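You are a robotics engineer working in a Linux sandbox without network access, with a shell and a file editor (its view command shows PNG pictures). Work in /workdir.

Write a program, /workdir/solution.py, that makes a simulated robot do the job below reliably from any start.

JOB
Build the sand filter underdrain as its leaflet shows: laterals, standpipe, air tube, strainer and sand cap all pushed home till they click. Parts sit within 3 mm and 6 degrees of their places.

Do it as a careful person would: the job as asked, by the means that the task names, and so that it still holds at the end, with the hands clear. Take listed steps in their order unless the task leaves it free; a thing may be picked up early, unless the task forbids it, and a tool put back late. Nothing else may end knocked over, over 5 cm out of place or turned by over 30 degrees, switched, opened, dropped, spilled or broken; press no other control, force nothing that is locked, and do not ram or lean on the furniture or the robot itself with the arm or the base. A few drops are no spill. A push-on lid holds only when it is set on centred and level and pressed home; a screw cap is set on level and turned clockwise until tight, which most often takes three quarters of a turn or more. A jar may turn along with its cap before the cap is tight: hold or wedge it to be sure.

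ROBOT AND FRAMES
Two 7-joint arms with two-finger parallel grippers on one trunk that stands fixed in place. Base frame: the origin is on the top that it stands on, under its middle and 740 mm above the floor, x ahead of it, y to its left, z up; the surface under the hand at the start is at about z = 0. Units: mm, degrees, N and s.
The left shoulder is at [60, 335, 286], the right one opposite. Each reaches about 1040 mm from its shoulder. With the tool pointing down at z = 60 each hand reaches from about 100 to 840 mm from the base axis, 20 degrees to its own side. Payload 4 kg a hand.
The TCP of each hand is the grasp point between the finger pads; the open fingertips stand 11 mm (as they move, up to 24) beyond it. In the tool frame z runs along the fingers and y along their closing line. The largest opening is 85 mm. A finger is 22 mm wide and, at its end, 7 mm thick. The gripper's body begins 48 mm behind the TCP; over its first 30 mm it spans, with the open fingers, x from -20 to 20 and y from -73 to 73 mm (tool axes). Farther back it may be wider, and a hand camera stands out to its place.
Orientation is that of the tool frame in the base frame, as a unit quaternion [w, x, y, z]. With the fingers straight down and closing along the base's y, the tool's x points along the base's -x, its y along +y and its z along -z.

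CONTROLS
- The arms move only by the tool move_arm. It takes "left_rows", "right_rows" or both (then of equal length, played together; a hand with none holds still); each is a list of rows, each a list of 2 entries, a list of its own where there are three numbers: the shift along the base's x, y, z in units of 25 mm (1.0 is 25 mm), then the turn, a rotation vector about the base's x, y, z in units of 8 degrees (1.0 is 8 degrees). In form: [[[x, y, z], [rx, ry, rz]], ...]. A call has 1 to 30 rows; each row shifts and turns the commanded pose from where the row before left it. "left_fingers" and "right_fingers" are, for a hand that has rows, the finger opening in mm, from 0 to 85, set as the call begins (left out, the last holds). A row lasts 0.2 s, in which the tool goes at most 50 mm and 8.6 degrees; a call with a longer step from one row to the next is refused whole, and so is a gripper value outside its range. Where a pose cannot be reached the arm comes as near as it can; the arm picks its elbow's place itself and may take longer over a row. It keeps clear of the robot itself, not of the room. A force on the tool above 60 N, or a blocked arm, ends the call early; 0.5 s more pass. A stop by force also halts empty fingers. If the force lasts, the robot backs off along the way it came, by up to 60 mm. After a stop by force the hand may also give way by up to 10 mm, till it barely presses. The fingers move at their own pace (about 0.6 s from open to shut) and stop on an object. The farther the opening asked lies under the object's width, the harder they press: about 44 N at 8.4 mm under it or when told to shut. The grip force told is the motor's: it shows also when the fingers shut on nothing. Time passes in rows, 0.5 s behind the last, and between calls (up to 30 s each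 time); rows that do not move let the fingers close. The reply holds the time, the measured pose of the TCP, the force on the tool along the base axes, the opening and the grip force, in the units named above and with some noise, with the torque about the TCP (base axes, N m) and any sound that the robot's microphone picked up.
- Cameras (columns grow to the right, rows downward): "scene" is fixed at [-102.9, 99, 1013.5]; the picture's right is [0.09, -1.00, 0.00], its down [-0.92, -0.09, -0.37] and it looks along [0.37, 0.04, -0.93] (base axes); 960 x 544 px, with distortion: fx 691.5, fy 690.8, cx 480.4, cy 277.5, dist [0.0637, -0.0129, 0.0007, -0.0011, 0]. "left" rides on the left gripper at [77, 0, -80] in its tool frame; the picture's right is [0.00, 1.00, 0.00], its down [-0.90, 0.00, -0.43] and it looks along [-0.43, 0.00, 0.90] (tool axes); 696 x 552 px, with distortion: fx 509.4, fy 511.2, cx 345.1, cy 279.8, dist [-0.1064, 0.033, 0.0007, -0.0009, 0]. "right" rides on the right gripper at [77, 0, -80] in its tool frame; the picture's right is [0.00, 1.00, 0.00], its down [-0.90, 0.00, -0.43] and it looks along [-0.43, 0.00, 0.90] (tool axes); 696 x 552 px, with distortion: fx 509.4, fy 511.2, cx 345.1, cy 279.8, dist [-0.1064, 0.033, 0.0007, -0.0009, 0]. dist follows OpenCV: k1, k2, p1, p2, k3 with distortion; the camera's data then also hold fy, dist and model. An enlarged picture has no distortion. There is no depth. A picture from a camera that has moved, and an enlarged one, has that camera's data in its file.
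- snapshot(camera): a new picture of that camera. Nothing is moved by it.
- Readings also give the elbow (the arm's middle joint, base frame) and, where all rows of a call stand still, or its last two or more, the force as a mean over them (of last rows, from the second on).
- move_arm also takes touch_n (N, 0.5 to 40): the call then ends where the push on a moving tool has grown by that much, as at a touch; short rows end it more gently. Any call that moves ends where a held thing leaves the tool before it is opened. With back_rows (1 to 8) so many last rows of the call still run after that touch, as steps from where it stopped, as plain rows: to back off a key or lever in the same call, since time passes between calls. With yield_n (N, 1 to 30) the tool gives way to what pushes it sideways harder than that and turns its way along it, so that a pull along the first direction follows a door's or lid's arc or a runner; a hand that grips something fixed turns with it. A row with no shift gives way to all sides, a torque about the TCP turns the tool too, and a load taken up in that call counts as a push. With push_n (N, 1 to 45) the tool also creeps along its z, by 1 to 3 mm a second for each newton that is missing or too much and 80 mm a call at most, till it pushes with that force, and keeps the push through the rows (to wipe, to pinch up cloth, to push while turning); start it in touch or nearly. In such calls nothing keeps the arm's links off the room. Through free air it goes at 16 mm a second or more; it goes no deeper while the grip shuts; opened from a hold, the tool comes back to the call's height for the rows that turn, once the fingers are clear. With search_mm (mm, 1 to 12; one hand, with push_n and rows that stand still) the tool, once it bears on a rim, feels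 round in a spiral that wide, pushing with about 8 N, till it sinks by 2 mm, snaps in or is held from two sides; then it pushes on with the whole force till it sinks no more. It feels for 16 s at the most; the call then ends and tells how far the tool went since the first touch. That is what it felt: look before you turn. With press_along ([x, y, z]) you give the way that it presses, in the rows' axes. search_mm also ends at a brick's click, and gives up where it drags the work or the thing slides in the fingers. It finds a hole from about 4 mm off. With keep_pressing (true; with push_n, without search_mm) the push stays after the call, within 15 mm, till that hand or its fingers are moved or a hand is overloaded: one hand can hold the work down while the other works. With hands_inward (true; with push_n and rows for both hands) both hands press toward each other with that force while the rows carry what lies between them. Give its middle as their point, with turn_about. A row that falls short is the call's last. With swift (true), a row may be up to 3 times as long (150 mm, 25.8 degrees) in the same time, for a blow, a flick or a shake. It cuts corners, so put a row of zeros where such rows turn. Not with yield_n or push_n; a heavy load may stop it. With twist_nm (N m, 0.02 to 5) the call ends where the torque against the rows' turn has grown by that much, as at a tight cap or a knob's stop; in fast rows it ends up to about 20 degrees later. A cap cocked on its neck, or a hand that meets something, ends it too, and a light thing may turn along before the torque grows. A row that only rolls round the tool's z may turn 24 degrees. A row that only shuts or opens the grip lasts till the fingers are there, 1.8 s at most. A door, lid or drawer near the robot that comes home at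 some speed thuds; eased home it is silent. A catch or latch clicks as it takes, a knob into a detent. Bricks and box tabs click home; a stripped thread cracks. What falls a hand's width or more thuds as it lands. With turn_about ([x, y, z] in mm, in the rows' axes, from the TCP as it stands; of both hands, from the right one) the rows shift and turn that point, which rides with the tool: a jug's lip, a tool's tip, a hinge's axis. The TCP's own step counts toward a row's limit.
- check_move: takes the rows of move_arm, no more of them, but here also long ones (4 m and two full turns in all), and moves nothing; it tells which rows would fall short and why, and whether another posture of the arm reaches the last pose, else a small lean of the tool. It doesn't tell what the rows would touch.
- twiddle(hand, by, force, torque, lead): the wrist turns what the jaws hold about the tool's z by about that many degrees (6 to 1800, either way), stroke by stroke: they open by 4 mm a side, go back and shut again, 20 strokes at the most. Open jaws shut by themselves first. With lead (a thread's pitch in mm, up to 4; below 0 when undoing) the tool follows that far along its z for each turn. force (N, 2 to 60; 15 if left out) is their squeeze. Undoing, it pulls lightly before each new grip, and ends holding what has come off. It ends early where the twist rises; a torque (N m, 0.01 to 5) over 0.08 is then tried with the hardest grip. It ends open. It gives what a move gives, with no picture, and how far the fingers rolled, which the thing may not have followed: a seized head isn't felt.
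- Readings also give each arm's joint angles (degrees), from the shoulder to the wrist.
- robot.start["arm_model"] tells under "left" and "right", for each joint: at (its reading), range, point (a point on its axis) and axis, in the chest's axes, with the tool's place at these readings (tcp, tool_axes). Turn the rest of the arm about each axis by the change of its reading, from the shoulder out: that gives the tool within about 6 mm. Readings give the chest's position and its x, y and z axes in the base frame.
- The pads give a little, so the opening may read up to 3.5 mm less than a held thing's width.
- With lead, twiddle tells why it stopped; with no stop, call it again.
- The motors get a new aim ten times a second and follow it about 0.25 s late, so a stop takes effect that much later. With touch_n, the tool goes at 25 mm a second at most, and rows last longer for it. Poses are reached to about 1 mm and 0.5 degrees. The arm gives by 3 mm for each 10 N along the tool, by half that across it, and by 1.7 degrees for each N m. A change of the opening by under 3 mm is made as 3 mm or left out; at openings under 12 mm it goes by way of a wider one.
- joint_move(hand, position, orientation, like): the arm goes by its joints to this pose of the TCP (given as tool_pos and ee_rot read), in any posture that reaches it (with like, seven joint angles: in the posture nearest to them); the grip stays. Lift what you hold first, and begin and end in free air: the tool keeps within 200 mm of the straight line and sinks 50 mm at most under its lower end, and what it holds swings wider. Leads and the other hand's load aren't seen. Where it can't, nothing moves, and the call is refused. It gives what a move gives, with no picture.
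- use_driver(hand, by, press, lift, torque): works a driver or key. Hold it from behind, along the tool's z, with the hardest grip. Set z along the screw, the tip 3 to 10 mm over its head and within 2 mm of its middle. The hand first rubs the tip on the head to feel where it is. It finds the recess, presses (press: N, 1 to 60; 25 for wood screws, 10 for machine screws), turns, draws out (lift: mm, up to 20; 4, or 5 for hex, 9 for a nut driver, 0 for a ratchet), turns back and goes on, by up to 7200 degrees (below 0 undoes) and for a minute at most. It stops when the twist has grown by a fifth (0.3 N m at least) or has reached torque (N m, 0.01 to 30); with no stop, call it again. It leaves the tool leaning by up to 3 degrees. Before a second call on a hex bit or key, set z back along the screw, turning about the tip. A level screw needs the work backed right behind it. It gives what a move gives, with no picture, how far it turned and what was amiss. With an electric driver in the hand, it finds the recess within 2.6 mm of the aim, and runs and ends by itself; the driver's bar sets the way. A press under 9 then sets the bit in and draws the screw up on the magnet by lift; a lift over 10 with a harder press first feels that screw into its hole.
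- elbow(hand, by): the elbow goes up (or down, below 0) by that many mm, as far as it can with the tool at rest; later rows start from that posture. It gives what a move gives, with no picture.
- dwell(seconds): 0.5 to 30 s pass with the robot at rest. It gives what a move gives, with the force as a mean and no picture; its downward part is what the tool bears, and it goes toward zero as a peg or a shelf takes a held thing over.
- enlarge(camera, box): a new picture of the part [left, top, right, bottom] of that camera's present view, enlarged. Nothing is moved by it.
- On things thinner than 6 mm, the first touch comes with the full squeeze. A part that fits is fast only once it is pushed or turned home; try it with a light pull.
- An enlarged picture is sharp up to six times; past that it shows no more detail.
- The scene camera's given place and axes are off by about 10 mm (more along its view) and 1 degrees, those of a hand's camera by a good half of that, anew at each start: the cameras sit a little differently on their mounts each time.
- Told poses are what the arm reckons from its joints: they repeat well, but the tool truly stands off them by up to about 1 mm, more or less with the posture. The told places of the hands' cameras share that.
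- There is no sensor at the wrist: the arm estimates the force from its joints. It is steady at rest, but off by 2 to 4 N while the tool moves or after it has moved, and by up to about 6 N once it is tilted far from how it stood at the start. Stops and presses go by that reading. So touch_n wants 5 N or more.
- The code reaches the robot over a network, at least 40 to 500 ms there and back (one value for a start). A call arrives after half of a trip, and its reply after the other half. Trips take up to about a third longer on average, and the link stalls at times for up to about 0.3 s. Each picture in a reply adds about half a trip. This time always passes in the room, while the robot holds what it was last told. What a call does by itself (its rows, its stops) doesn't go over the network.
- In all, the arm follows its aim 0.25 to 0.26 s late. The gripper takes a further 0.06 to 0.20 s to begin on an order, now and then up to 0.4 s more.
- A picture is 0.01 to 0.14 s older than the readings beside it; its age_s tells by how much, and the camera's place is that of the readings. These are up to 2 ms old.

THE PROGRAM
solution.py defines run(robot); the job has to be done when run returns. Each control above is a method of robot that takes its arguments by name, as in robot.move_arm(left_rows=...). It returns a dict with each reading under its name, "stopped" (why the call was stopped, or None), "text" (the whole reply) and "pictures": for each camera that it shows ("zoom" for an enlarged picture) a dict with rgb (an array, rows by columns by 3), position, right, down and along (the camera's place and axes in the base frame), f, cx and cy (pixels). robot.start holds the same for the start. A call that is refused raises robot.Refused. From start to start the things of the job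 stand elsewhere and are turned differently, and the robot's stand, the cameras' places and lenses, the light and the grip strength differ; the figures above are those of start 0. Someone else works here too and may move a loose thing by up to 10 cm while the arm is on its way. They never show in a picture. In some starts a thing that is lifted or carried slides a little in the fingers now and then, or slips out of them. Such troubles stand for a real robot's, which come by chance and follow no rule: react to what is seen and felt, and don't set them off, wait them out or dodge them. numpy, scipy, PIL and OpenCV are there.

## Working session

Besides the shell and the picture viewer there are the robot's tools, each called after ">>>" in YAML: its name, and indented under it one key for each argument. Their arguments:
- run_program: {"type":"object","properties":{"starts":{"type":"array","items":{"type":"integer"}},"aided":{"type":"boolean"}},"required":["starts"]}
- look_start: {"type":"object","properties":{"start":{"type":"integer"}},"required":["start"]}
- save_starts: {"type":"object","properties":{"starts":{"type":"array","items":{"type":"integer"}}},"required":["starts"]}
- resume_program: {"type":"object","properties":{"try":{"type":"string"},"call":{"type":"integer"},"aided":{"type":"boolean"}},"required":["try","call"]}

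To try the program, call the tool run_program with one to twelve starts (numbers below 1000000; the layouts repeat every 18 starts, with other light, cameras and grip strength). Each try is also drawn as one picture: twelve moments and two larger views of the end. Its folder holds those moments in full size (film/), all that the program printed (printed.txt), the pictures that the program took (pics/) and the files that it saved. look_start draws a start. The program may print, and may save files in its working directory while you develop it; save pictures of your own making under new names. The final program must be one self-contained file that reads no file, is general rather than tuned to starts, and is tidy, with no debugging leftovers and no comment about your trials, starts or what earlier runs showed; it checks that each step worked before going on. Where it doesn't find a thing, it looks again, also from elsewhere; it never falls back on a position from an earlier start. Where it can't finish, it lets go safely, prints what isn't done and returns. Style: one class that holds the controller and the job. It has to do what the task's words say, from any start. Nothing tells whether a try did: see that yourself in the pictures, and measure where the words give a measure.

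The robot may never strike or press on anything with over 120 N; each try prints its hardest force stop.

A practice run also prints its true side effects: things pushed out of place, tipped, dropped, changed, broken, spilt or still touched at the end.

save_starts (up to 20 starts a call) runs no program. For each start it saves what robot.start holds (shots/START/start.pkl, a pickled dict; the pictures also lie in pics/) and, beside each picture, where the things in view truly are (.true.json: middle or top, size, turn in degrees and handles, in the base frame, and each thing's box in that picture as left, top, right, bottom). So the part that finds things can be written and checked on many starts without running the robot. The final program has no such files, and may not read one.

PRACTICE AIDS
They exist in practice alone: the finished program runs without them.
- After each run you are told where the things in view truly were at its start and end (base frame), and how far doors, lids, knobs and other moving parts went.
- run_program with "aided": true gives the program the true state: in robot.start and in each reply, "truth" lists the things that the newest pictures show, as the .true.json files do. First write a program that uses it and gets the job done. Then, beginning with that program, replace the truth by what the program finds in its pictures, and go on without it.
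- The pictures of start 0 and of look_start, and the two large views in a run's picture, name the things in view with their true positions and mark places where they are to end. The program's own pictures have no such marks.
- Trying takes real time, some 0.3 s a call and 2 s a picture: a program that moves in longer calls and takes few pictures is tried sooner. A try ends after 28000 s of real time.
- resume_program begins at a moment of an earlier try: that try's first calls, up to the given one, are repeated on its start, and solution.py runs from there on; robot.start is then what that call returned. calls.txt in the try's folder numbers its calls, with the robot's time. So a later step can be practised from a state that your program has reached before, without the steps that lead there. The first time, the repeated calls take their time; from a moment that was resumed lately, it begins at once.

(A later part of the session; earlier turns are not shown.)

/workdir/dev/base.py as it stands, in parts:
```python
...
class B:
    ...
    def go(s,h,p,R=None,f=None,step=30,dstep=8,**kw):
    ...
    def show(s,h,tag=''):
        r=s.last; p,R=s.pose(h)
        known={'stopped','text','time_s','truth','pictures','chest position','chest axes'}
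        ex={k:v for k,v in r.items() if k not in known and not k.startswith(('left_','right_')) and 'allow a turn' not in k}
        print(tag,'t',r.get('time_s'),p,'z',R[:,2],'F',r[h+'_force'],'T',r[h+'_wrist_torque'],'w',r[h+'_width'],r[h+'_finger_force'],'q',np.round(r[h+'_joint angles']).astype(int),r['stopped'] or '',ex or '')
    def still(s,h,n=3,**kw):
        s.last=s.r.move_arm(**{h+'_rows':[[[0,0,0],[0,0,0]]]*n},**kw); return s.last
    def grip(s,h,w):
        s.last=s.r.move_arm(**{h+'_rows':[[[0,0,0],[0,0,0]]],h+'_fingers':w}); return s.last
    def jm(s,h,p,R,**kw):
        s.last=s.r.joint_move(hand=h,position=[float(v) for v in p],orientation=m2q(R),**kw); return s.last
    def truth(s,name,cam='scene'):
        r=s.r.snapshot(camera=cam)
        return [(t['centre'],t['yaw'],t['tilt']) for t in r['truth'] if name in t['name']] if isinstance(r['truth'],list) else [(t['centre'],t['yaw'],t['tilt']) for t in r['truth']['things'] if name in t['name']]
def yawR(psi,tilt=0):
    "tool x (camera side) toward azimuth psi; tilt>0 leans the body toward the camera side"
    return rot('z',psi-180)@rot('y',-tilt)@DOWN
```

>>> run_program:
  starts: [0]
  aided: true

```text
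start 0: the program ran to its end; ended at 41 s after 31 calls; force stops 0; side effects: none; picture: runs/005_start0/film.png
truly, at the start (base frame, mm): tube brace middle [208.0, 89.0, 15.0], turned -62.0 degrees; diffuser basket middle [434.0, -24.0, 34.0], turned 149.0 degrees; slotted lateral middle [212.0, 352.0, 27.0], turned 0.0 degrees; slotted lateral middle [264.0, 352.0, 27.0], turned 0.0 degrees; slotted lateral middle [316.0, 352.0, 27.0], turned 0.0 degrees; slotted lateral middle [368.0, 352.0, 27.0], turned 0.0 degrees; slotted lateral middle [420.0, 352.0, 27.0], turned 0.0 degrees; slotted lateral middle [472.0, 352.0, 27.0], turned 0.0 degrees; grey standpipe middle [320.0, -172.0, 31.0], turned -90.0 degrees; air tube middle [489.0, -66.0, 27.0], turned 180.0 degrees; air strainer middle [484.0, 167.0, 17.0], turned -103.0 degrees; sand cap middle [213.0, 190.0, 18.0], turned -81.0 degrees; underdrain hub middle [320.0, 110.0, 44.0], turned -90.0 degrees; underdrain board middle [340.0, 110.0, 14.0], turned -90.0 degrees; underdrain leaflet middle [619.0, 10.0, 133.0], turned -90.0 degrees; vacuum head leaflet middle [619.0, 440.0, 133.0], turned -90.0 degrees
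truly, at the end (base frame, mm): tube brace middle [208.0, 89.0, 15.0], turned -62.0 degrees; diffuser basket middle [434.0, -24.0, 34.0], turned 149.0 degrees; slotted lateral middle [212.0, 352.0, 27.0], turned 0.0 degrees; slotted lateral middle [264.0, 352.0, 27.0], turned 0.0 degrees; slotted lateral middle [316.0, 352.0, 27.0], turned 0.0 degrees; slotted lateral middle [368.0, 352.0, 27.0], turned 0.0 degrees; slotted lateral middle [320.0, 203.0, 37.0], turned 12.0 degrees; slotted lateral middle [472.0, 352.0, 27.0], turned 0.0 degrees; grey standpipe middle [320.0, -172.0, 31.0], turned -90.0 degrees; air tube middle [489.0, -66.0, 27.0], turned 180.0 degrees; air strainer middle [486.0, 166.0, 17.0], turned -13.0 degrees; sand cap middle [213.0, 190.0, 18.0], turned -81.0 degrees; underdrain hub middle [320.0, 109.0, 44.0], turned -90.0 degrees; underdrain board middle [340.0, 110.0, 14.0], turned -90.0 degrees; underdrain leaflet middle [619.0, 10.0, 133.0], turned -90.0 degrees; vacuum head leaflet middle [619.0, 440.0, 133.0], turned -90.0 degrees
w 24.4 43.2 q [ -2  34 -37 134  49  26  14]  
push10 t 33.6 [320.4 202.9  47.9] z [ 0. -0. -1.] F [-0.6, 4.5, 1.9] T [-0.1, 0.01, -0.01] w 24.4 44.5 q [ -2  34 -37 134  49  26  14]  
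push11 t 34.9 [320.  202.8  48. ] z [-0. -0. -1.] F [-0.8, 7.2, 2.6] T [-0.11, 0.02, -0.02] w 24.4 43.8 q [ -2  34 -37 134  49  26  14]  
push12 t 36.1 [319.9 202.5  48.3] z [-0.  0. -1.] F [-0.2, 11.2, 3.2] T [-0.13, -0.01, 0.0] w 24.4 44.0 q [ -1  34 -37 134  49  26  14]  
push13 t 37.4 [319.8 202.5  48.1] z [-0.  0. -1.] F [-0.2, 15.0, 5.8] T [-0.22, -0.02, 0.05] w 24.4 43.3 q [ -1  34 -37 134  49  26  13]  
time_s: 37.4
left_tool_pos: [319.8, 202.5, 48.1]
left_ee_rot: [0.0, 0.709, -0.705, -0.001]
left_force: [-0.2, 15.0, 5.8]
left_mean force: [-0.15, 15.04, 5.74]
left_wrist_torque: [-0.22, -0.02, 0.05]
left_width: 24.4
left_finger_force: 43.3
left_joint angles: [-1.4, 33.8, -36.7, 133.9, 48.8, 26.3, 13.4]
left_elbow: [291.0, 342.0, 637.1]
right_tool_pos: [376.1, 7.2, 277.8]
right_ee_rot: [0.0, 0.0, 1.0, 0.0]
right_force: [-0.1, 0.3, 0.0]
right_mean force: [-0.05, 0.14, 0.0]
right_wrist_torque: [-0.02, -0.02, 0.01]
right_width: 85.2
right_finger_force: 0.0
right_joint angles: [46.3, 22.4, -0.5, 83.8, 0.2, 73.8, 133.1]
right_elbow: [175.2, -218.0, 674.9]
left joints allow a turn about the tool's z of: [190.0, -310.0]
chest position: [-0.1, 0.0, 285.7]
chest axes: [[1.0, 0.0, 0.0001], [0.0, 1.0, 0.0], [-0.0001, 0.0, 1.0]]
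[([212.0, 352.0, 27.0], 0.0, 90), ([264.0, 352.0, 27.0], 0.0, 90), ([316.0, 352.0, 27.0], 0.0, 90), ([368.0, 352.0, 27.0], 0.0, 90), ([320.0, 202.0, 39.0], -1.0, 90), ([472.0, 352.0, 27.0], 0.0, 90)]
 t 39.3 [319.7 202.7  48. ] z [-0.  0. -1.] F [-0.2, 0.8, 1.4] T [-0.09, 0.03, 0.03] w 42.0 0.1 q [ -1  34 -37 134  49  26  14]  
[([212.0, 352.0, 27.0], 0.0, 90), ([264.0, 352.0, 27.0], 0.0, 90), ([316.0, 352.0, 27.0], 0.0, 90), ([368.0, 352.0, 27.0], 0.0, 90), ([320.0, 203.0, 37.0], 12.0, 92), ([472.0, 352.0, 27.0], 0.0, 90)]
[([208.0, 89.0, 15.0], -62.0, 0), ([434.0, -24.0, 34.0], 149.0, 0), ([212.0, 352.0, 27.0], 0.0, 90), ([264.0, 352.0, 27.0], 0.0, 90), ([316.0, 352.0, 27.0], 0.0, 90), ([368.0, 352.0, 27.0], 0.0, 90), ([320.0, 203.0, 37.0], 12.0, 92), ([472.0, 352.0, 27.0], 0.0, 90), ([320.0, -172.0, 31.0], -90.0, 90), ([489.0, -66.0, 27.0], 180.0, 90), ([486.0, 166.0, 17.0], -13.0, 90), ([213.0, 190.0, 18.0], -81.0, 0), ([320.0, 109.0, 44.0], -90.0, 0), ([340.0, 110.0, 14.0], -90.0, 0), ([619.0, 10.0, 133.0], -90.0, 0), ([619.0, 440.0, 133.0], -90.0, 0)]
```

```bash
cd /workdir; head -24 runs/005_start0/printed.txt | cut -c1-900; ls runs/005_start0/pics/*.png
```

```text
[{'name': 'tube brace', 'centre': [208.0, 89.0, 15.0], 'size': [41.0, 64.0, 12.0], 'yaw': -62.0, 'tilt': 0, 'foot_top_z': [9.0, 21.0]}, {'name': 'diffuser basket', 'centre': [434.0, -24.0, 34.0], 'size': [53.0, 50.0, 50.0], 'yaw': 149.0, 'tilt': 0, 'foot_top_z': [9.0, 59.0]}, {'name': 'slotted later
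{'stopped': None, 'text': 'left hand would fall short: row 2, 3 (row 2: the arm would meet the other arm; short by 149.0 mm and 0.0 degrees; no clear posture reaches the last pose from here; it does with the tool turned by [-11.0, 11.0, 0.0] degrees about the base axes)', 'left hand would fall short': 'row 2, 3 (row 2: the arm would meet the other arm; short by 149.0 mm and 0.0 degrees; no clear posture reaches the last pose from here; it does with the tool turned by [-11.0, 11.0, 0.0] degrees about the base axes)', 'truth': [{'name': 'tube brace', 'centre': [208.0, 89.0, 15.0], 'size': [41.0, 64.0, 12.0], 'yaw': -62.0, 'tilt': 0, 'foot_top_z': [9.0, 21.0]}, {'name': 'diffuser basket', 'centre': [434.0, -24.0, 34.0], 'size': [53.0, 50.0, 50.0], 'yaw': 149.0, 'tilt': 0, 'foot_top_z': [9.0, 59.0]}, {'name': 'slotted lateral', 'centre': [212.0, 352.0, 27.0], 'size': [28.0, 28.0, 124.0], 'ya
jm t 11.3 [420.2 352.2 150.1] z [-0.  0. -1.] F [-0.5, 0.7, 0.9] T [-0.09, -0.04, 0.11] w 85.2 0.2 q [-44  31 -57 114  33  52  60]  
 t 12.5 [419.9 351.3  99.6] z [-0.  0. -1.] F [-2.1, 1.1, 0.3] T [-0.01, -0.3, 0.03] w 41.6 0.1 q [-38  36 -50 118  40  45  54]  
 t 14.0 [419.8 352.1  36.3] z [ 0. -0. -1.] F [1.3, 0.9, 0.5] T [0.02, 0.29, 0.07] w 41.6 0.0 q [-32  42 -40 122  50  34  46]  
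grip t 15.4 [419.6 352.2  36.6] z [ 0.01 -0.   -1.  ] F [1.1, 0.9, 0.3] T [0.01, 0.26, 0.03] w 24.4 44.2 q [-32  42 -40 122  50  34  46]  
 t 16.5 [419.8 352.3  89.9] z [ 0.01 -0.   -1.  ] F [0.5, 0.7, -1.8] T [-0.12, -0.12, -0.06] w 24.4 43.5 q [-38  37 -49 119  42  43  52]  
[([212.0, 352.0, 27.0], 0.0, 90), ([264.0, 352.0, 27.0], 0.0, 90), ([316.0, 352.0, 27.0], 0.0, 90), ([368.0, 352.0, 27.0], 0.0, 90), ([420.0, 352.0, 81.0], 0.0, 90), ([472.0, 352.0, 27.0], 0.0, 90)]
 t 19.6 [320.2 222.9  47.7] z [ 0. -0. -1.] F [0.1, 0.8, 0.5] T [-0.07, -0.15, 0.23] w 24.4 44.1 q [ -5  33 -36 136  50  25  16]  
[([212.0, 352.0, 27.0], 0.0, 90), ([264.0, 352.0, 27.0], 0.0, 90), ([316.0, 352.0, 27.0], 0.0, 90), ([368.0, 352.0, 27.0], 0.0, 90), ([320.0, 223.0, 39.0], 0.0, 90), ([472.0, 352.0, 27.0], 0.0, 90)]
push0 t 21.1 [320.5 221.   47.9] z [ 0. -0. -1.] F [-0.2, 1.0, 0.0] T [0.01, -0.23, 0.08] w 24.4 43.8 q [ -5  33 -37 135  50  25  16]  
push1 t 22.4 [320.5 219.6  47.6] z [ 0. -0. -1.] F [-0.5, 1.2, -0.2] T [-0.12, -0.15, 0.1] w 24.4 44.0 q [ -5  33 -37 135  50  25  16]  
push2 t 23.6 [320.7 217.2  47.7] z [ 0. -0. -1.] F [-0.7, 1.2, 0.6] T [-0.15, -0.13, 0.04] w 24.4 43.5 q [ -4  34 -37 135  50  25  15]  
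push3 t 24.9 [320.7 215.6  47.5] z [ 0. -0. -1.] F [-0.4, 1.5, 0.2] T [-0.29, -0.06, 0.02] w 24.4 44.0 q [ -4  34 -37 135  50  25  15]  
push4 t 26.1 [320.4 213.6  47.5] z [ 0. -0. -1.] F [-1.5, 3.7, 0.8] T [-0.25, -0.1, 0.07] w 24.4 44.1 q [ -4  34 -37 135  50  26  15]  
push5 t 27.4 [320.9 211.5  47.7] z [ 0. -0. -1.] F [-0.1, 0.8, 1.2] T [-0.23, 0.04, -0.02] w 24.4 44.0 q [ -3  34 -37 135  50  26  15]  
push6 t 28.6 [320.9 209.4  48. ] z [ 0. -0. -1.] F [-1.1, 0.3, 1.4] T [-0.01, -0.05, 0.02] w 24.4 44.0 q [ -3  34 -37 134  50  26  14]  
push7 t 29.9 [321.  207.5  47.8] z [ 0. -0. -1.] F [-1.3, 0.5, 1.3] T [-0.04, -0.2, 0.06] w 24.4 44.3 q [ -3  34 -37 134  49  26  14]  
push8 t 31.1 [320.6 205.5  47.8] z [ 0. -0. -1.] F [-0.4, 1.5, 1.2] T [-0.18, -0.11, 0.04] w 24.4 44.0 q [ -2  34 -37 134  49  26  14]  
push9 t 32.4 [320.9 203.4  47.7] z [ 0. -0. -1.] F [-0.5, 0.6, 1.6] T [0.06, -0.08, -0.05] w 24.4 43.2 q [ -2  34 -37 134  49  26  14]  
push10 t 33.6 [320.4 202.9  47.9] z [ 0. -0. -1.] F [-0.6, 4.5, 1.9] T [-0.1, 0.01, -0.01] w 24.4 44.5 q [ -2  34 -37 134  49  26  14]  
push11 t 34.9 [320.  202.8  48. ] z [-0. -0. -1.] F [-0.8, 7.2, 2.6] T [-0.11, 0.02, -0.02] w 24.4 43.8 q [ -2  34 -37 134  49  26  14]  
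push12 t 36.1 [319.9 202.5  48.3] z [-0.  0. -1.] F [-0.2, 11.2, 3.2] T [-0.13, -0.01, 0.0] w 24.4 44.0 q [ -1  34 -37 134  49  26  14]  
push13 t 37.4 [319.8 202.5  48.1] z [-0.  0. -1.] F [-0.2, 15.0, 5.8] T [-0.22, -0.02, 0.05] w 24.4 43.3 q [ -1  34 -37 134  49  26  13]  
runs/005_start0/pics/000_left.png
runs/005_start0/pics/000_right.png
runs/005_start0/pics/000_scene.png
runs/005_start0/pics/005_left.png
runs/005_start0/pics/007_left.png
runs/005_start0/pics/011_left.png
runs/005_start0/pics/014_left.png
runs/005_start0/pics/032_left.png
runs/005_start0/pics/034_left.png
runs/005_start0/pics/037_left.png
```

View /workdir/runs/005_start0/film.png

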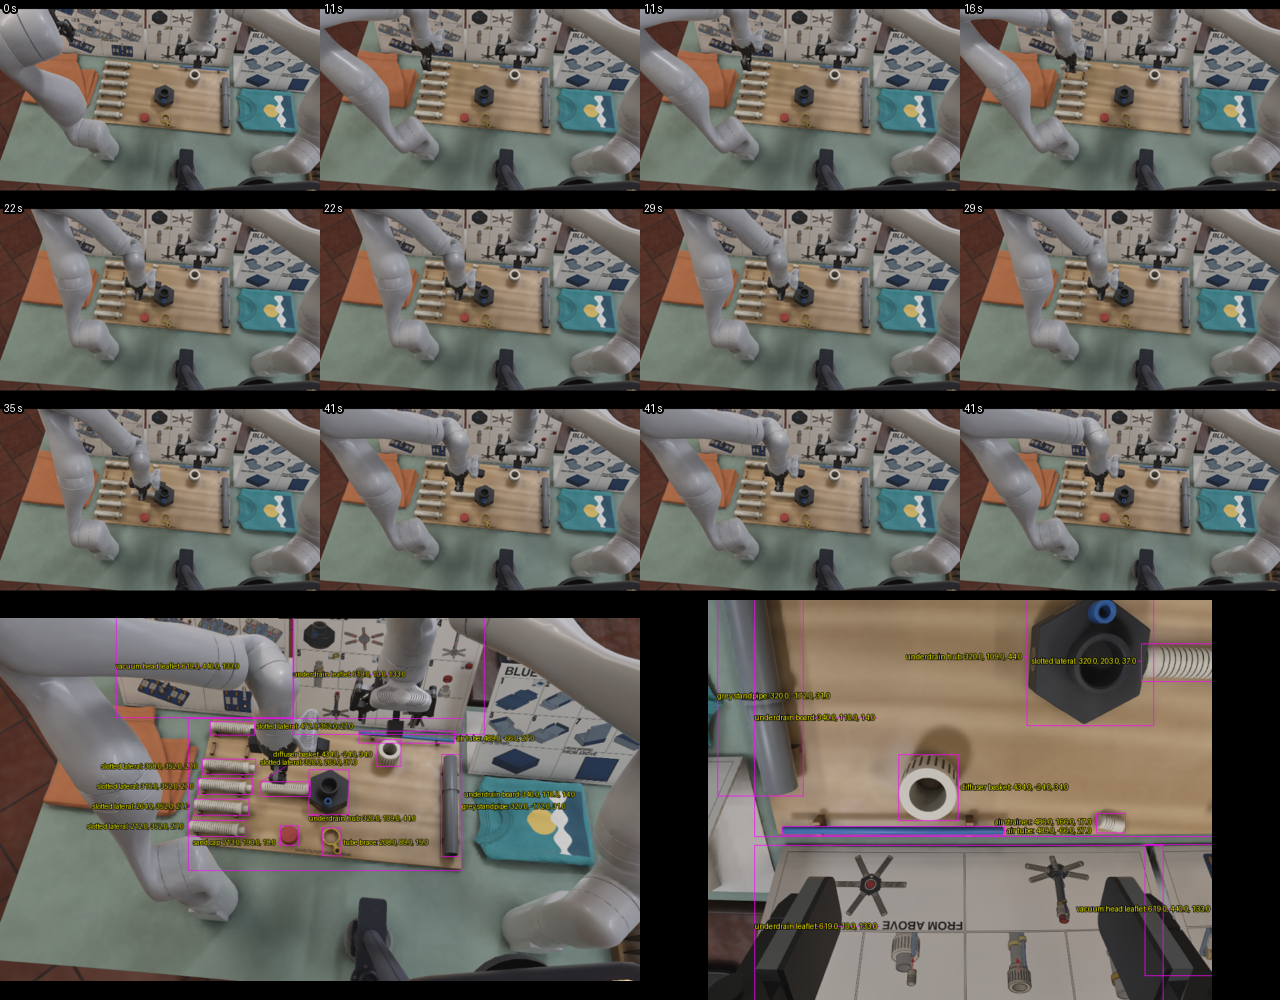

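```bash
cd /workdir; cat > dev/mont.py <<'EOF'
import sys, cv2, numpy as np
out=sys.argv[1]; cols=int(sys.argv[2]); w=int(sys.argv[3]); fs=sys.argv[4:]
ims=[cv2.imread(f) for f in fs]; h=int(w*ims[0].shape[0]/ims[0].shape[1])
T=[]
for f,i in zip(fs,ims):
    s=min(w/i.shape[1],h/i.shape[0]); r=cv2.resize(i,None,fx=s,fy=s,interpolation=cv2.INTER_AREA if s<1 else cv2.INTER_CUBIC)
    t=np.zeros((h,w,3),np.uint8); t[:r.shape[0],:r.shape[1]]=r[:h,:w]
    cv2.putText(t,f.split('/')[-1][:-4],(4,14),0,0.5,(0,255,255),1); T.append(t)
while len(T)%cols: T.append(T[0]*0)
cv2.imwrite(out,np.vstack([np.hstack(T[i:i+cols]) for i in range(0,len(T),cols)]))
EOF
python3 dev/mont.py pics/a.png 2 696 runs/005_start0/pics/0{05,07,14,32}_left.png
```

```text
(no output)
```

View /workdir/pics/a.png

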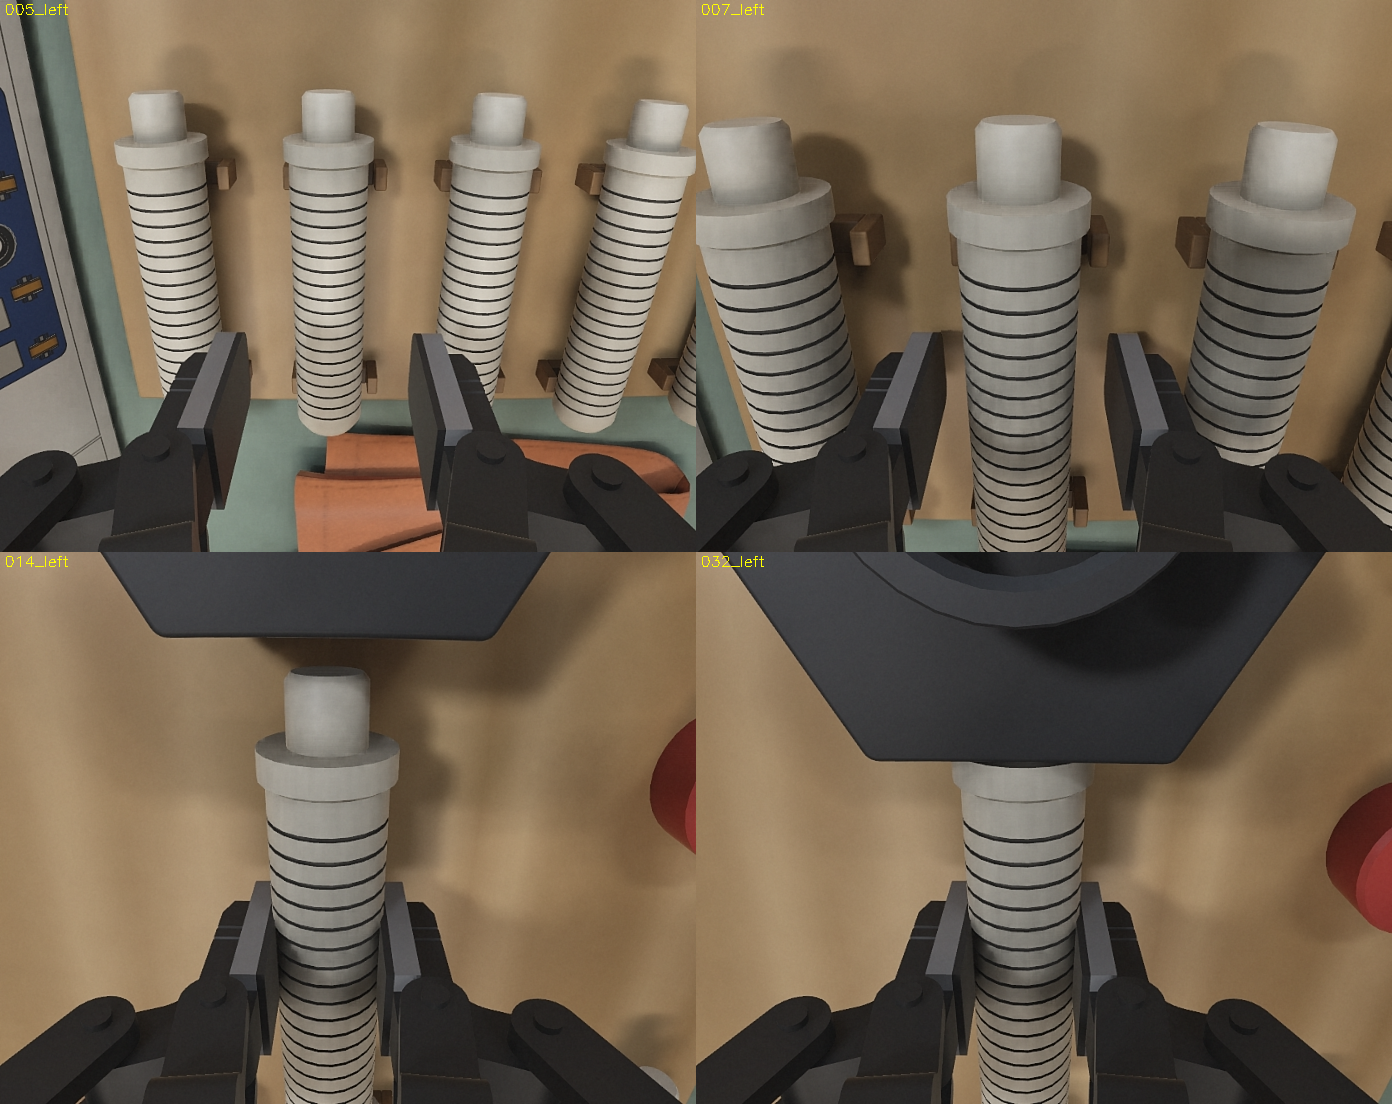

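```bash
cd /workdir; cat runs/005_start0/calls.txt | tr '\n' ';'; cat > solution.py <<'EOF'
import sys, os
sys.path.insert(0,'/workdir/dev')
from base import *
def run(robot):
    b=B(robot); h='left'
    b.show(h)
    for F in (15,20,25,30,35,40,45):
        b.still(h,5,push_n=F,press_along=[0,-1,0]); b.show(h,f'push{F}')
        print([(t['centre'],t['yaw'],t['tilt']) for t in robot.snapshot(camera='right')['truth'] if 'hub' in t['name'] or ('lateral' in t['name'] and t['centre'][1]<300)])
        if 'click' in b.last['text']: print(b.last['text']); break
    b.grip(h,42); b.show(h)
    b.go(h,[320,216,150])
    print(b.truth('lateral',h),b.truth('hub',h))
EOF
```

```text
1 0.1 s check_move;2 11.3 s joint_move;3 12.5 s move_arm;4 12.6 s snapshot;5 14.0 s move_arm;6 14.1 s snapshot;7 15.4 s move_arm;8 16.5 s move_arm;9 16.6 s snapshot;10 18.6 s move_arm;11 19.6 s move_arm;12 19.8 s snapshot;13 21.1 s move_arm;14 22.4 s move_arm;15 23.6 s move_arm;16 24.9 s move_arm;17 26.1 s move_arm;18 27.4 s move_arm;19 28.6 s move_arm;20 29.9 s move_arm;21 31.1 s move_arm;22 32.4 s move_arm;23 33.6 s move_arm;24 34.9 s move_arm;25 36.1 s move_arm;26 37.4 s move_arm;27 37.5 s snapshot;28 39.3 s move_arm;29 39.4 s snapshot;30 41.0 s move_arm;31 41.1 s snapshot;
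```

>>> resume_program:
  try: "runs/005_start0"
  call: 23
  aided: true

```text
start 0: the program ran to its end; ended at 51 s after 18 calls; force stops 0; side effects: none; picture: runs/006_start0/film.png
truly, at the start (base frame, mm): tube brace middle [208.0, 89.0, 15.0], turned -62.0 degrees; diffuser basket middle [434.0, -24.0, 34.0], turned 149.0 degrees; slotted lateral middle [212.0, 352.0, 27.0], turned 0.0 degrees; slotted lateral middle [264.0, 352.0, 27.0], turned 0.0 degrees; slotted lateral middle [316.0, 352.0, 27.0], turned 0.0 degrees; slotted lateral middle [368.0, 352.0, 27.0], turned 0.0 degrees; slotted lateral middle [420.0, 352.0, 27.0], turned 0.0 degrees; slotted lateral middle [472.0, 352.0, 27.0], turned 0.0 degrees; grey standpipe middle [320.0, -172.0, 31.0], turned -90.0 degrees; air tube middle [489.0, -66.0, 27.0], turned 180.0 degrees; air strainer middle [484.0, 167.0, 17.0], turned -103.0 degrees; sand cap middle [213.0, 190.0, 18.0], turned -81.0 degrees; underdrain hub middle [320.0, 110.0, 44.0], turned -90.0 degrees; underdrain board middle [340.0, 110.0, 14.0], turned -90.0 degrees; underdrain leaflet middle [619.0, 10.0, 133.0], turned -90.0 degrees; vacuum head leaflet middle [619.0, 440.0, 133.0], turned -90.0 degrees
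truly, at the end (base frame, mm): tube brace middle [209.0, 64.0, 15.0], turned -62.0 degrees; diffuser basket middle [435.0, -49.0, 34.0], turned 150.0 degrees; slotted lateral middle [211.0, 326.0, 27.0], turned 0.0 degrees; slotted lateral middle [263.0, 327.0, 27.0], turned 0.0 degrees; slotted lateral middle [315.0, 327.0, 27.0], turned 0.0 degrees; slotted lateral middle [367.0, 327.0, 27.0], turned 0.0 degrees; slotted lateral middle [317.0, 179.0, 37.0], turned 13.0 degrees; slotted lateral middle [471.0, 328.0, 27.0], turned 0.0 degrees; grey standpipe middle [322.0, -197.0, 31.0], turned -90.0 degrees; air tube middle [490.0, -91.0, 27.0], turned -180.0 degrees; air strainer middle [485.0, 142.0, 17.0], turned -13.0 degrees; sand cap middle [213.0, 165.0, 18.0], turned -80.0 degrees; underdrain hub middle [320.0, 84.0, 44.0], turned -88.0 degrees; underdrain board middle [340.0, 84.0, 14.0], turned -90.0 degrees; underdrain leaflet middle [619.0, 10.0, 133.0], turned -90.0 degrees; vacuum head leaflet middle [619.0, 440.0, 133.0], turned -90.0 degrees
 389.1], [306.8, -67.3, 331.0], [376.3, 7.0, 301.5], [376.2, 7.2, 134.1]], 'axis': [[0.0, 0.0, 1.0], [-0.7237, 0.6902, 0.0], [-0.263, -0.2758, -0.9245], [-0.7289, 0.6846, 0.0031], [-0.6569, -0.7006, 0.2785], [-0.7295, 0.684, 0.0], [-0.0004, -0.0004, 1.0]], 'slides': [False, False, False, False, False, False, False], 'tcp': [376.3, 7.3, -8.0], 'tool_axes': [[-1.0, 0.0003, -0.0004], [0.0003, 1.0, 0.0004], [0.0004, 0.0004, -1.0]]}}}
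push15 t 35.3 [319.8 202.4  48.2] z [-0.  0. -1.] F [0.4, 15.4, 5.7] T [-0.29, 0.04, -0.02] w 24.4 43.8 q [ -1  34 -37 134  49  26  13]  
[([320.0, 202.0, 39.0], -1.0, 90), ([320.0, 109.0, 44.0], -90.0, 0)]
push20 t 37.1 [319.7 193.5  48.2] z [-0.  0. -1.] F [0.3, 11.1, 3.0] T [-0.23, 0.05, 0.16] w 24.4 44.0 q [  0  34 -37 133  48  27  12]  
[([320.0, 194.0, 39.0], -1.0, 90), ([320.0, 100.0, 44.0], -90.0, 0)]
push25 t 39.0 [319.6 180.6  48.3] z [-0.    0.01 -1.  ] F [0.6, 14.9, 4.3] T [-0.31, 0.29, 0.07] w 24.4 43.7 q [  2  35 -37 132  48  28  11]  
[([320.0, 181.0, 39.0], -1.0, 90), ([320.0, 87.0, 44.0], -90.0, 0)]
push30 t 40.9 [319.1 176.6  47.9] z [-0.01  0.01 -1.  ] F [1.3, 30.0, 9.1] T [-0.31, 0.03, 0.1] w 24.4 43.7 q [  4  35 -37 131  47  29  10]  
[([319.0, 177.0, 39.0], 0.0, 90), ([320.0, 83.0, 44.0], -89.0, 0)]
push35 t 42.8 [318.8 176.2  48.1] z [-0.01  0.03 -1.  ] F [1.9, 31.2, 8.8] T [-0.17, 0.05, 0.15] w 24.4 43.5 q [  5  35 -37 131  47  30  10]  
[([319.0, 177.0, 39.0], 0.0, 90), ([320.0, 83.0, 44.0], -89.0, 0)]
push40 t 44.7 [318.1 175.4  49.4] z [-0.01  0.07 -1.  ] F [3.3, 32.4, 8.2] T [-0.14, -0.15, 0.18] w 24.4 43.6 q [  7  35 -37 130  46  33   8]  
[([318.0, 176.0, 41.0], -3.0, 89), ([320.0, 83.0, 45.0], -89.0, 1)]
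push45 t 47.1 [317.3 175.3  49.8] z [-0.01  0.11 -0.99] F [0.4, 1.8, 1.0] T [0.13, -0.09, 0.04] w 24.4 43.9 q [ 10  36 -36 128  45  36   8] stopped in row 5 (left hand): the arm was blocked; the commanded pose is now the measured one {'stops so far': 1, 'stopped in row 5 (left hand)': 'the arm was blocked; the commanded pose is now the measured one'}
[([317.0, 177.0, 41.0], -5.0, 89), ([320.0, 83.0, 44.0], -88.0, 1)]
 t 48.5 [317.4 174.2  50. ] z [-0.02  0.12 -0.99] F [0.0, -0.6, -0.3] T [0.08, -0.13, 0.12] w 42.0 0.1 q [ 10  36 -36 128  45  36   8]  {'stops so far': 1}
[([211.0, 326.0, 27.0], 0.0, 90), ([263.0, 327.0, 27.0], 0.0, 90), ([315.0, 327.0, 27.0], 0.0, 90), ([367.0, 327.0, 27.0], 0.0, 90), ([317.0, 179.0, 37.0], 13.0, 92), ([471.0, 328.0, 27.0], 0.0, 90)] [([320.0, 84.0, 44.0], -88.0, 0)]
```

```bash
cd /workdir; ls runs/006_start0/pics/*.png runs/006_start0/film; python3 - <<'EOF'
import cv2,glob,numpy as np
fs=sorted(glob.glob('runs/006_start0/pics/*_right.png'))[-7:]
ims=[cv2.resize(cv2.imread(f)[0:200,400:696],None,fx=2,fy=2,interpolation=cv2.INTER_CUBIC) for f in fs[:6]]
cv2.imwrite('pics/a.png',np.vstack([np.hstack(ims[:3]),np.hstack(ims[3:])]))
EOF
```

```text
runs/006_start0/pics/031_right.png
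runs/006_start0/pics/033_right.png
runs/006_start0/pics/035_right.png
runs/006_start0/pics/038_right.png
runs/006_start0/pics/040_right.png
runs/006_start0/pics/042_right.png
runs/006_start0/pics/045_right.png
runs/006_start0/pics/048_left.png
runs/006_start0/pics/049_left.png

runs/006_start0/film:
00_0s.png
01_11s.png
02_11s.png
03_16s.png
04_22s.png
05_29s.png
06_29s.png
07_35s.png
08_41s.png
09_47s.png
10_47s.png
11_51s.png
```

View /workdir/pics/a.png

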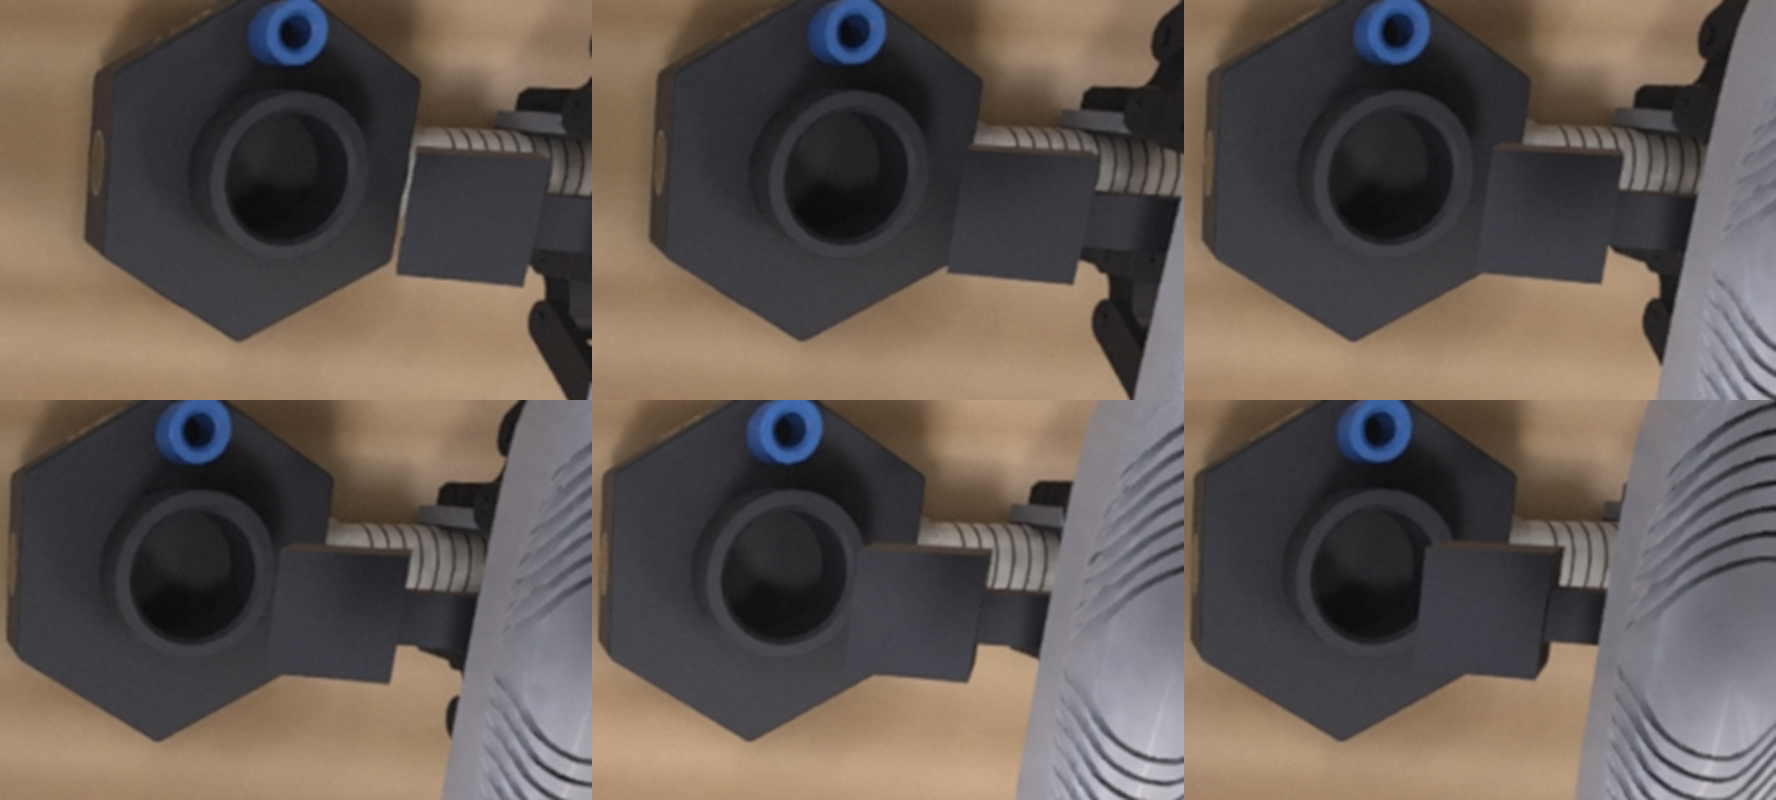

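```bash
cd /workdir; sed -i "s/known={'stopped',/known={'arm_model','stopped',/" dev/base.py; cat > solution.py <<'EOF'
import sys, os
sys.path.insert(0,'/workdir/dev')
from base import *
def run(robot):
    b=B(robot); h='left'
    def tr(): print('   ',[(t['name'][-7:],t['centre'],t['yaw'],t['tilt']) for t in robot.snapshot(camera='scene')['truth'] if 'hub' in t['name'] or 'board' in t['name'] or ('lateral' in t['name'] and t['centre'][1]<300)])
    b.grip(h,42)
    b.go(h,[320,225,48],yawR(-90,-45)); b.show(h)
    b.go(h,[320,225,43],yawR(-90,-45)); b.show(h)
    b.grip(h,0); b.show(h)
    # right hand holds the ring
    R=yawR(-90,40)
    print(robot.check_move(right_rows=[[[0,0,0],[0,0,90/8]]])['text'])
    b.jm('right',[320,20,200],R); b.show('right')
    b.go('right',np.array([320,110,74])-R[:,2]*60,R); b.show('right')
    b.go('right',np.array([320,110,72])-R[:,2]*8,R); b.show('right')
    b.grip('right',0); b.show('right')
    tr()
    for F in (15,20,25,30,35,40,45):
        b.still(h,5,push_n=F,press_along=[0,-1,0]); b.show(h,f'push{F}'); b.show('right','   ')
        tr()
        if 'click' in b.last['text']: print(b.last['text']); break
    b.grip(h,42); b.show(h)
    tr()
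    robot.snapshot(camera='right');robot.snapshot(camera='left')
EOF
```

```text
(no output)
```

>>> resume_program:
  try: "runs/005_start0"
  call: 23
  aided: true

```text
start 0: the program ran to its end; ended at 67 s after 28 calls; force stops 0; side effects: ud hub is still touched; picture: runs/007_start0/film.png
truly, at the start (base frame, mm): tube brace middle [208.0, 89.0, 15.0], turned -62.0 degrees; diffuser basket middle [434.0, -24.0, 34.0], turned 149.0 degrees; slotted lateral middle [212.0, 352.0, 27.0], turned 0.0 degrees; slotted lateral middle [264.0, 352.0, 27.0], turned 0.0 degrees; slotted lateral middle [316.0, 352.0, 27.0], turned 0.0 degrees; slotted lateral middle [368.0, 352.0, 27.0], turned 0.0 degrees; slotted lateral middle [420.0, 352.0, 27.0], turned 0.0 degrees; slotted lateral middle [472.0, 352.0, 27.0], turned 0.0 degrees; grey standpipe middle [320.0, -172.0, 31.0], turned -90.0 degrees; air tube middle [489.0, -66.0, 27.0], turned 180.0 degrees; air strainer middle [484.0, 167.0, 17.0], turned -103.0 degrees; sand cap middle [213.0, 190.0, 18.0], turned -81.0 degrees; underdrain hub middle [320.0, 110.0, 44.0], turned -90.0 degrees; underdrain board middle [340.0, 110.0, 14.0], turned -90.0 degrees; underdrain leaflet middle [619.0, 10.0, 133.0], turned -90.0 degrees; vacuum head leaflet middle [619.0, 440.0, 133.0], turned -90.0 degrees
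truly, at the end (base frame, mm): tube brace middle [215.0, 77.0, 15.0], turned -62.0 degrees; diffuser basket middle [442.0, -35.0, 34.0], turned 150.0 degrees; slotted lateral middle [217.0, 340.0, 27.0], turned 1.0 degrees; slotted lateral middle [269.0, 340.0, 27.0], turned 1.0 degrees; slotted lateral middle [320.0, 341.0, 27.0], turned 1.0 degrees; slotted lateral middle [326.0, 192.0, 35.0], turned 21.0 degrees; slotted lateral middle [476.0, 342.0, 27.0], turned 1.0 degrees; grey standpipe middle [329.0, -184.0, 31.0], turned -89.0 degrees; air tube middle [497.0, -76.0, 27.0], turned -179.0 degrees; air strainer middle [491.0, 157.0, 17.0], turned -13.0 degrees; sand cap middle [219.0, 178.0, 18.0], turned -80.0 degrees; underdrain hub middle [327.0, 100.0, 46.0], turned -89.0 degrees; underdrain board middle [347.0, 98.0, 14.0], turned -89.0 degrees; underdrain leaflet middle [619.0, 10.0, 133.0], turned -90.0 degrees; vacuum head leaflet middle [619.0, 440.0, 133.0], turned -90.0 degrees; orange swim shorts middle [360.0, 623.0, 9.0], its own corners (two of the hem, then the upper outer ends) [[422.0, 441.0, 4.0], [436.0, 461.0, 13.0], [514.0, 575.0, 2.0], [514.0, 564.0, 14.0]], the middle of its top edge [518.0, 754.0, 17.0], 33% lying open
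 board', [342.0, 108.0, 14.0], -90.0, 0)]
push25 t 56.8 [322.1 220.7  43.3] z [ 0.01 -0.7  -0.71] F [1.4, 23.5, 2.6] T [0.14, -0.24, 0.25] w 24.4 43.8 q [-64  71 -62 137  54  20  55]  
    t 56.8 [313.1 101.5  78.1] z [-0.01  0.64 -0.77] F [-9.6, -7.8, 4.3] T [-0.09, 0.38, 0.54] w 64.4 43.8 q [  23   42  -26  125 -126   16   -5]  
    [('lateral', [322.0, 199.0, 38.0], 8.0, 91), ('ain hub', [324.0, 106.0, 45.0], -89.0, 2), ('n board', [342.0, 106.0, 14.0], -90.0, 0)]
push30 t 58.6 [324.7 217.   43. ] z [ 0.02 -0.7  -0.71] F [3.5, 29.0, 2.2] T [-0.08, -0.14, 0.41] w 24.4 43.6 q [-63  71 -62 137  54  18  54]  
    t 58.6 [315.9  98.   77.7] z [-0.01  0.63 -0.77] F [-8.3, -13.1, 4.5] T [-0.1, 0.0, 0.42] w 64.4 43.9 q [  23   41  -26  125 -126   16   -5]  
    [('lateral', [325.0, 195.0, 38.0], 9.0, 91), ('ain hub', [327.0, 102.0, 45.0], -89.0, 1), ('n board', [346.0, 103.0, 14.0], -90.0, 0)]
push35 t 60.5 [325.2 215.5  43.7] z [ 0.02 -0.69 -0.72] F [4.1, 35.2, 4.7] T [0.0, -0.17, 0.18] w 24.4 43.6 q [-62  70 -61 137  55  18  53]  {'heard': 'snap'}
    t 60.5 [315.7  97.3  77.6] z [-0.01  0.63 -0.78] F [-8.6, -15.0, 5.9] T [0.02, 0.0, 0.32] w 64.4 43.4 q [  23   41  -26  125 -126   16   -5]  {'heard': 'snap'}
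    [('lateral', [325.0, 194.0, 38.0], 7.0, 91), ('ain hub', [327.0, 102.0, 45.0], -89.0, 1), ('n board', [346.0, 102.0, 14.0], -90.0, 0)]
push40 t 62.4 [325.3 213.3  43.2] z [ 0.02 -0.69 -0.72] F [4.3, 40.5, 4.8] T [-0.08, -0.17, 0.2] w 24.4 43.6 q [-61  69 -61 137  55  17  53]  
    t 62.4 [315.8  95.9  77.8] z [-0.01  0.63 -0.78] F [-9.1, -18.1, 7.3] T [-0.04, -0.07, 0.38] w 64.0 43.7 q [  23   41  -26  125 -126   15   -5]  
    [('lateral', [325.0, 192.0, 38.0], 7.0, 91), ('ain hub', [327.0, 100.0, 45.0], -89.0, 1), ('n board', [346.0, 100.0, 14.0], -89.0, 0)]
push45 t 64.3 [325.6 210.7  43. ] z [ 0.02 -0.69 -0.72] F [2.8, 46.4, 5.1] T [0.02, -0.27, 0.26] w 24.4 43.7 q [-61  69 -60 137  55  16  52]  
    t 64.3 [316.3  93.6  77.9] z [-0.01  0.63 -0.78] F [-9.1, -22.3, 9.2] T [-0.19, 0.04, 0.16] w 64.0 43.0 q [  22   41  -26  125 -126   15   -5]  
    [('lateral', [325.0, 190.0, 38.0], 8.0, 91), ('ain hub', [327.0, 97.0, 45.0], -89.0, 1), ('n board', [347.0, 98.0, 14.0], -89.0, 0)]
 t 66.0 [319.2 192.9  42.9] z [-0.   -0.71 -0.71] F [-0.9, 1.6, 1.0] T [0.12, -0.06, 0.02] w 42.0 0.1 q [-57  69 -59 138  56  13  51]  
    [('lateral', [326.0, 192.0, 35.0], 21.0, 94), ('ain hub', [327.0, 100.0, 46.0], -89.0, 4), ('n board', [347.0, 98.0, 14.0], -89.0, 0)]
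```

```bash
cd /workdir; cat > solution.py <<'EOF'
import sys, os, time
sys.path.insert(0,'/workdir/dev')
from base import *
def camR(al,up):
    al=np.array(al,float); al/=np.linalg.norm(al); d=-np.array(up,float); d-=al*(d@al); d/=np.linalg.norm(d)
    C=np.stack([np.cross(d,al),d,al],1)
    T=np.array([[0,1,0],[-0.903,0,-0.43],[-0.43,0,0.903]]).T
    return C@T.T
def run(robot):
    b=B(robot); t0=time.time()
    def cam(h,c,al,up):
        R=camR(al,up); u,_,v=np.linalg.svd(R); R=u@v
        try: b.jm(h,np.array(c)-R@np.array([77,0,-80]),R)
        except robot.Refused as e: print('refused',e)
        b.show(h)
    b.jm('left',[400,330,250],yawR(180)); b.show('left')
    cam('right',[400,-60,340],[0,1,0],[0,0,1])
    for w in (85,40,0):
        b.grip('left',w); robot.snapshot(camera='right')
    b.jm('left',[400,330,250],yawR(90)); b.show('left')
    for w in (0,20,40,60,85):
        b.grip('left',w); robot.snapshot(camera='right'); b.show('left')
    b.jm('left',[420,330,350],yawR(90))
    cam('right',[330,-100,450],[-1,0.35,-1.2],[0,0,1]); robot.snapshot(camera='right')
    cam('right',[120,-20,520],[-0.1,0,-1],[1,0,0]); robot.snapshot(camera='right')
    cam('right',[420,-330,480],[0.1,0,-1],[-1,0,0]); robot.snapshot(camera='right')
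    cam('left',[200,300,380],[-0.5,-1,-0.7],[0,0,1]); robot.snapshot(camera='left')
    cam('left',[450,200,500],[-1,-0.35,0],[0,0,1]); robot.snapshot(camera='left')
    print(time.time()-t0)
EOF
```

```text
(no output)
```

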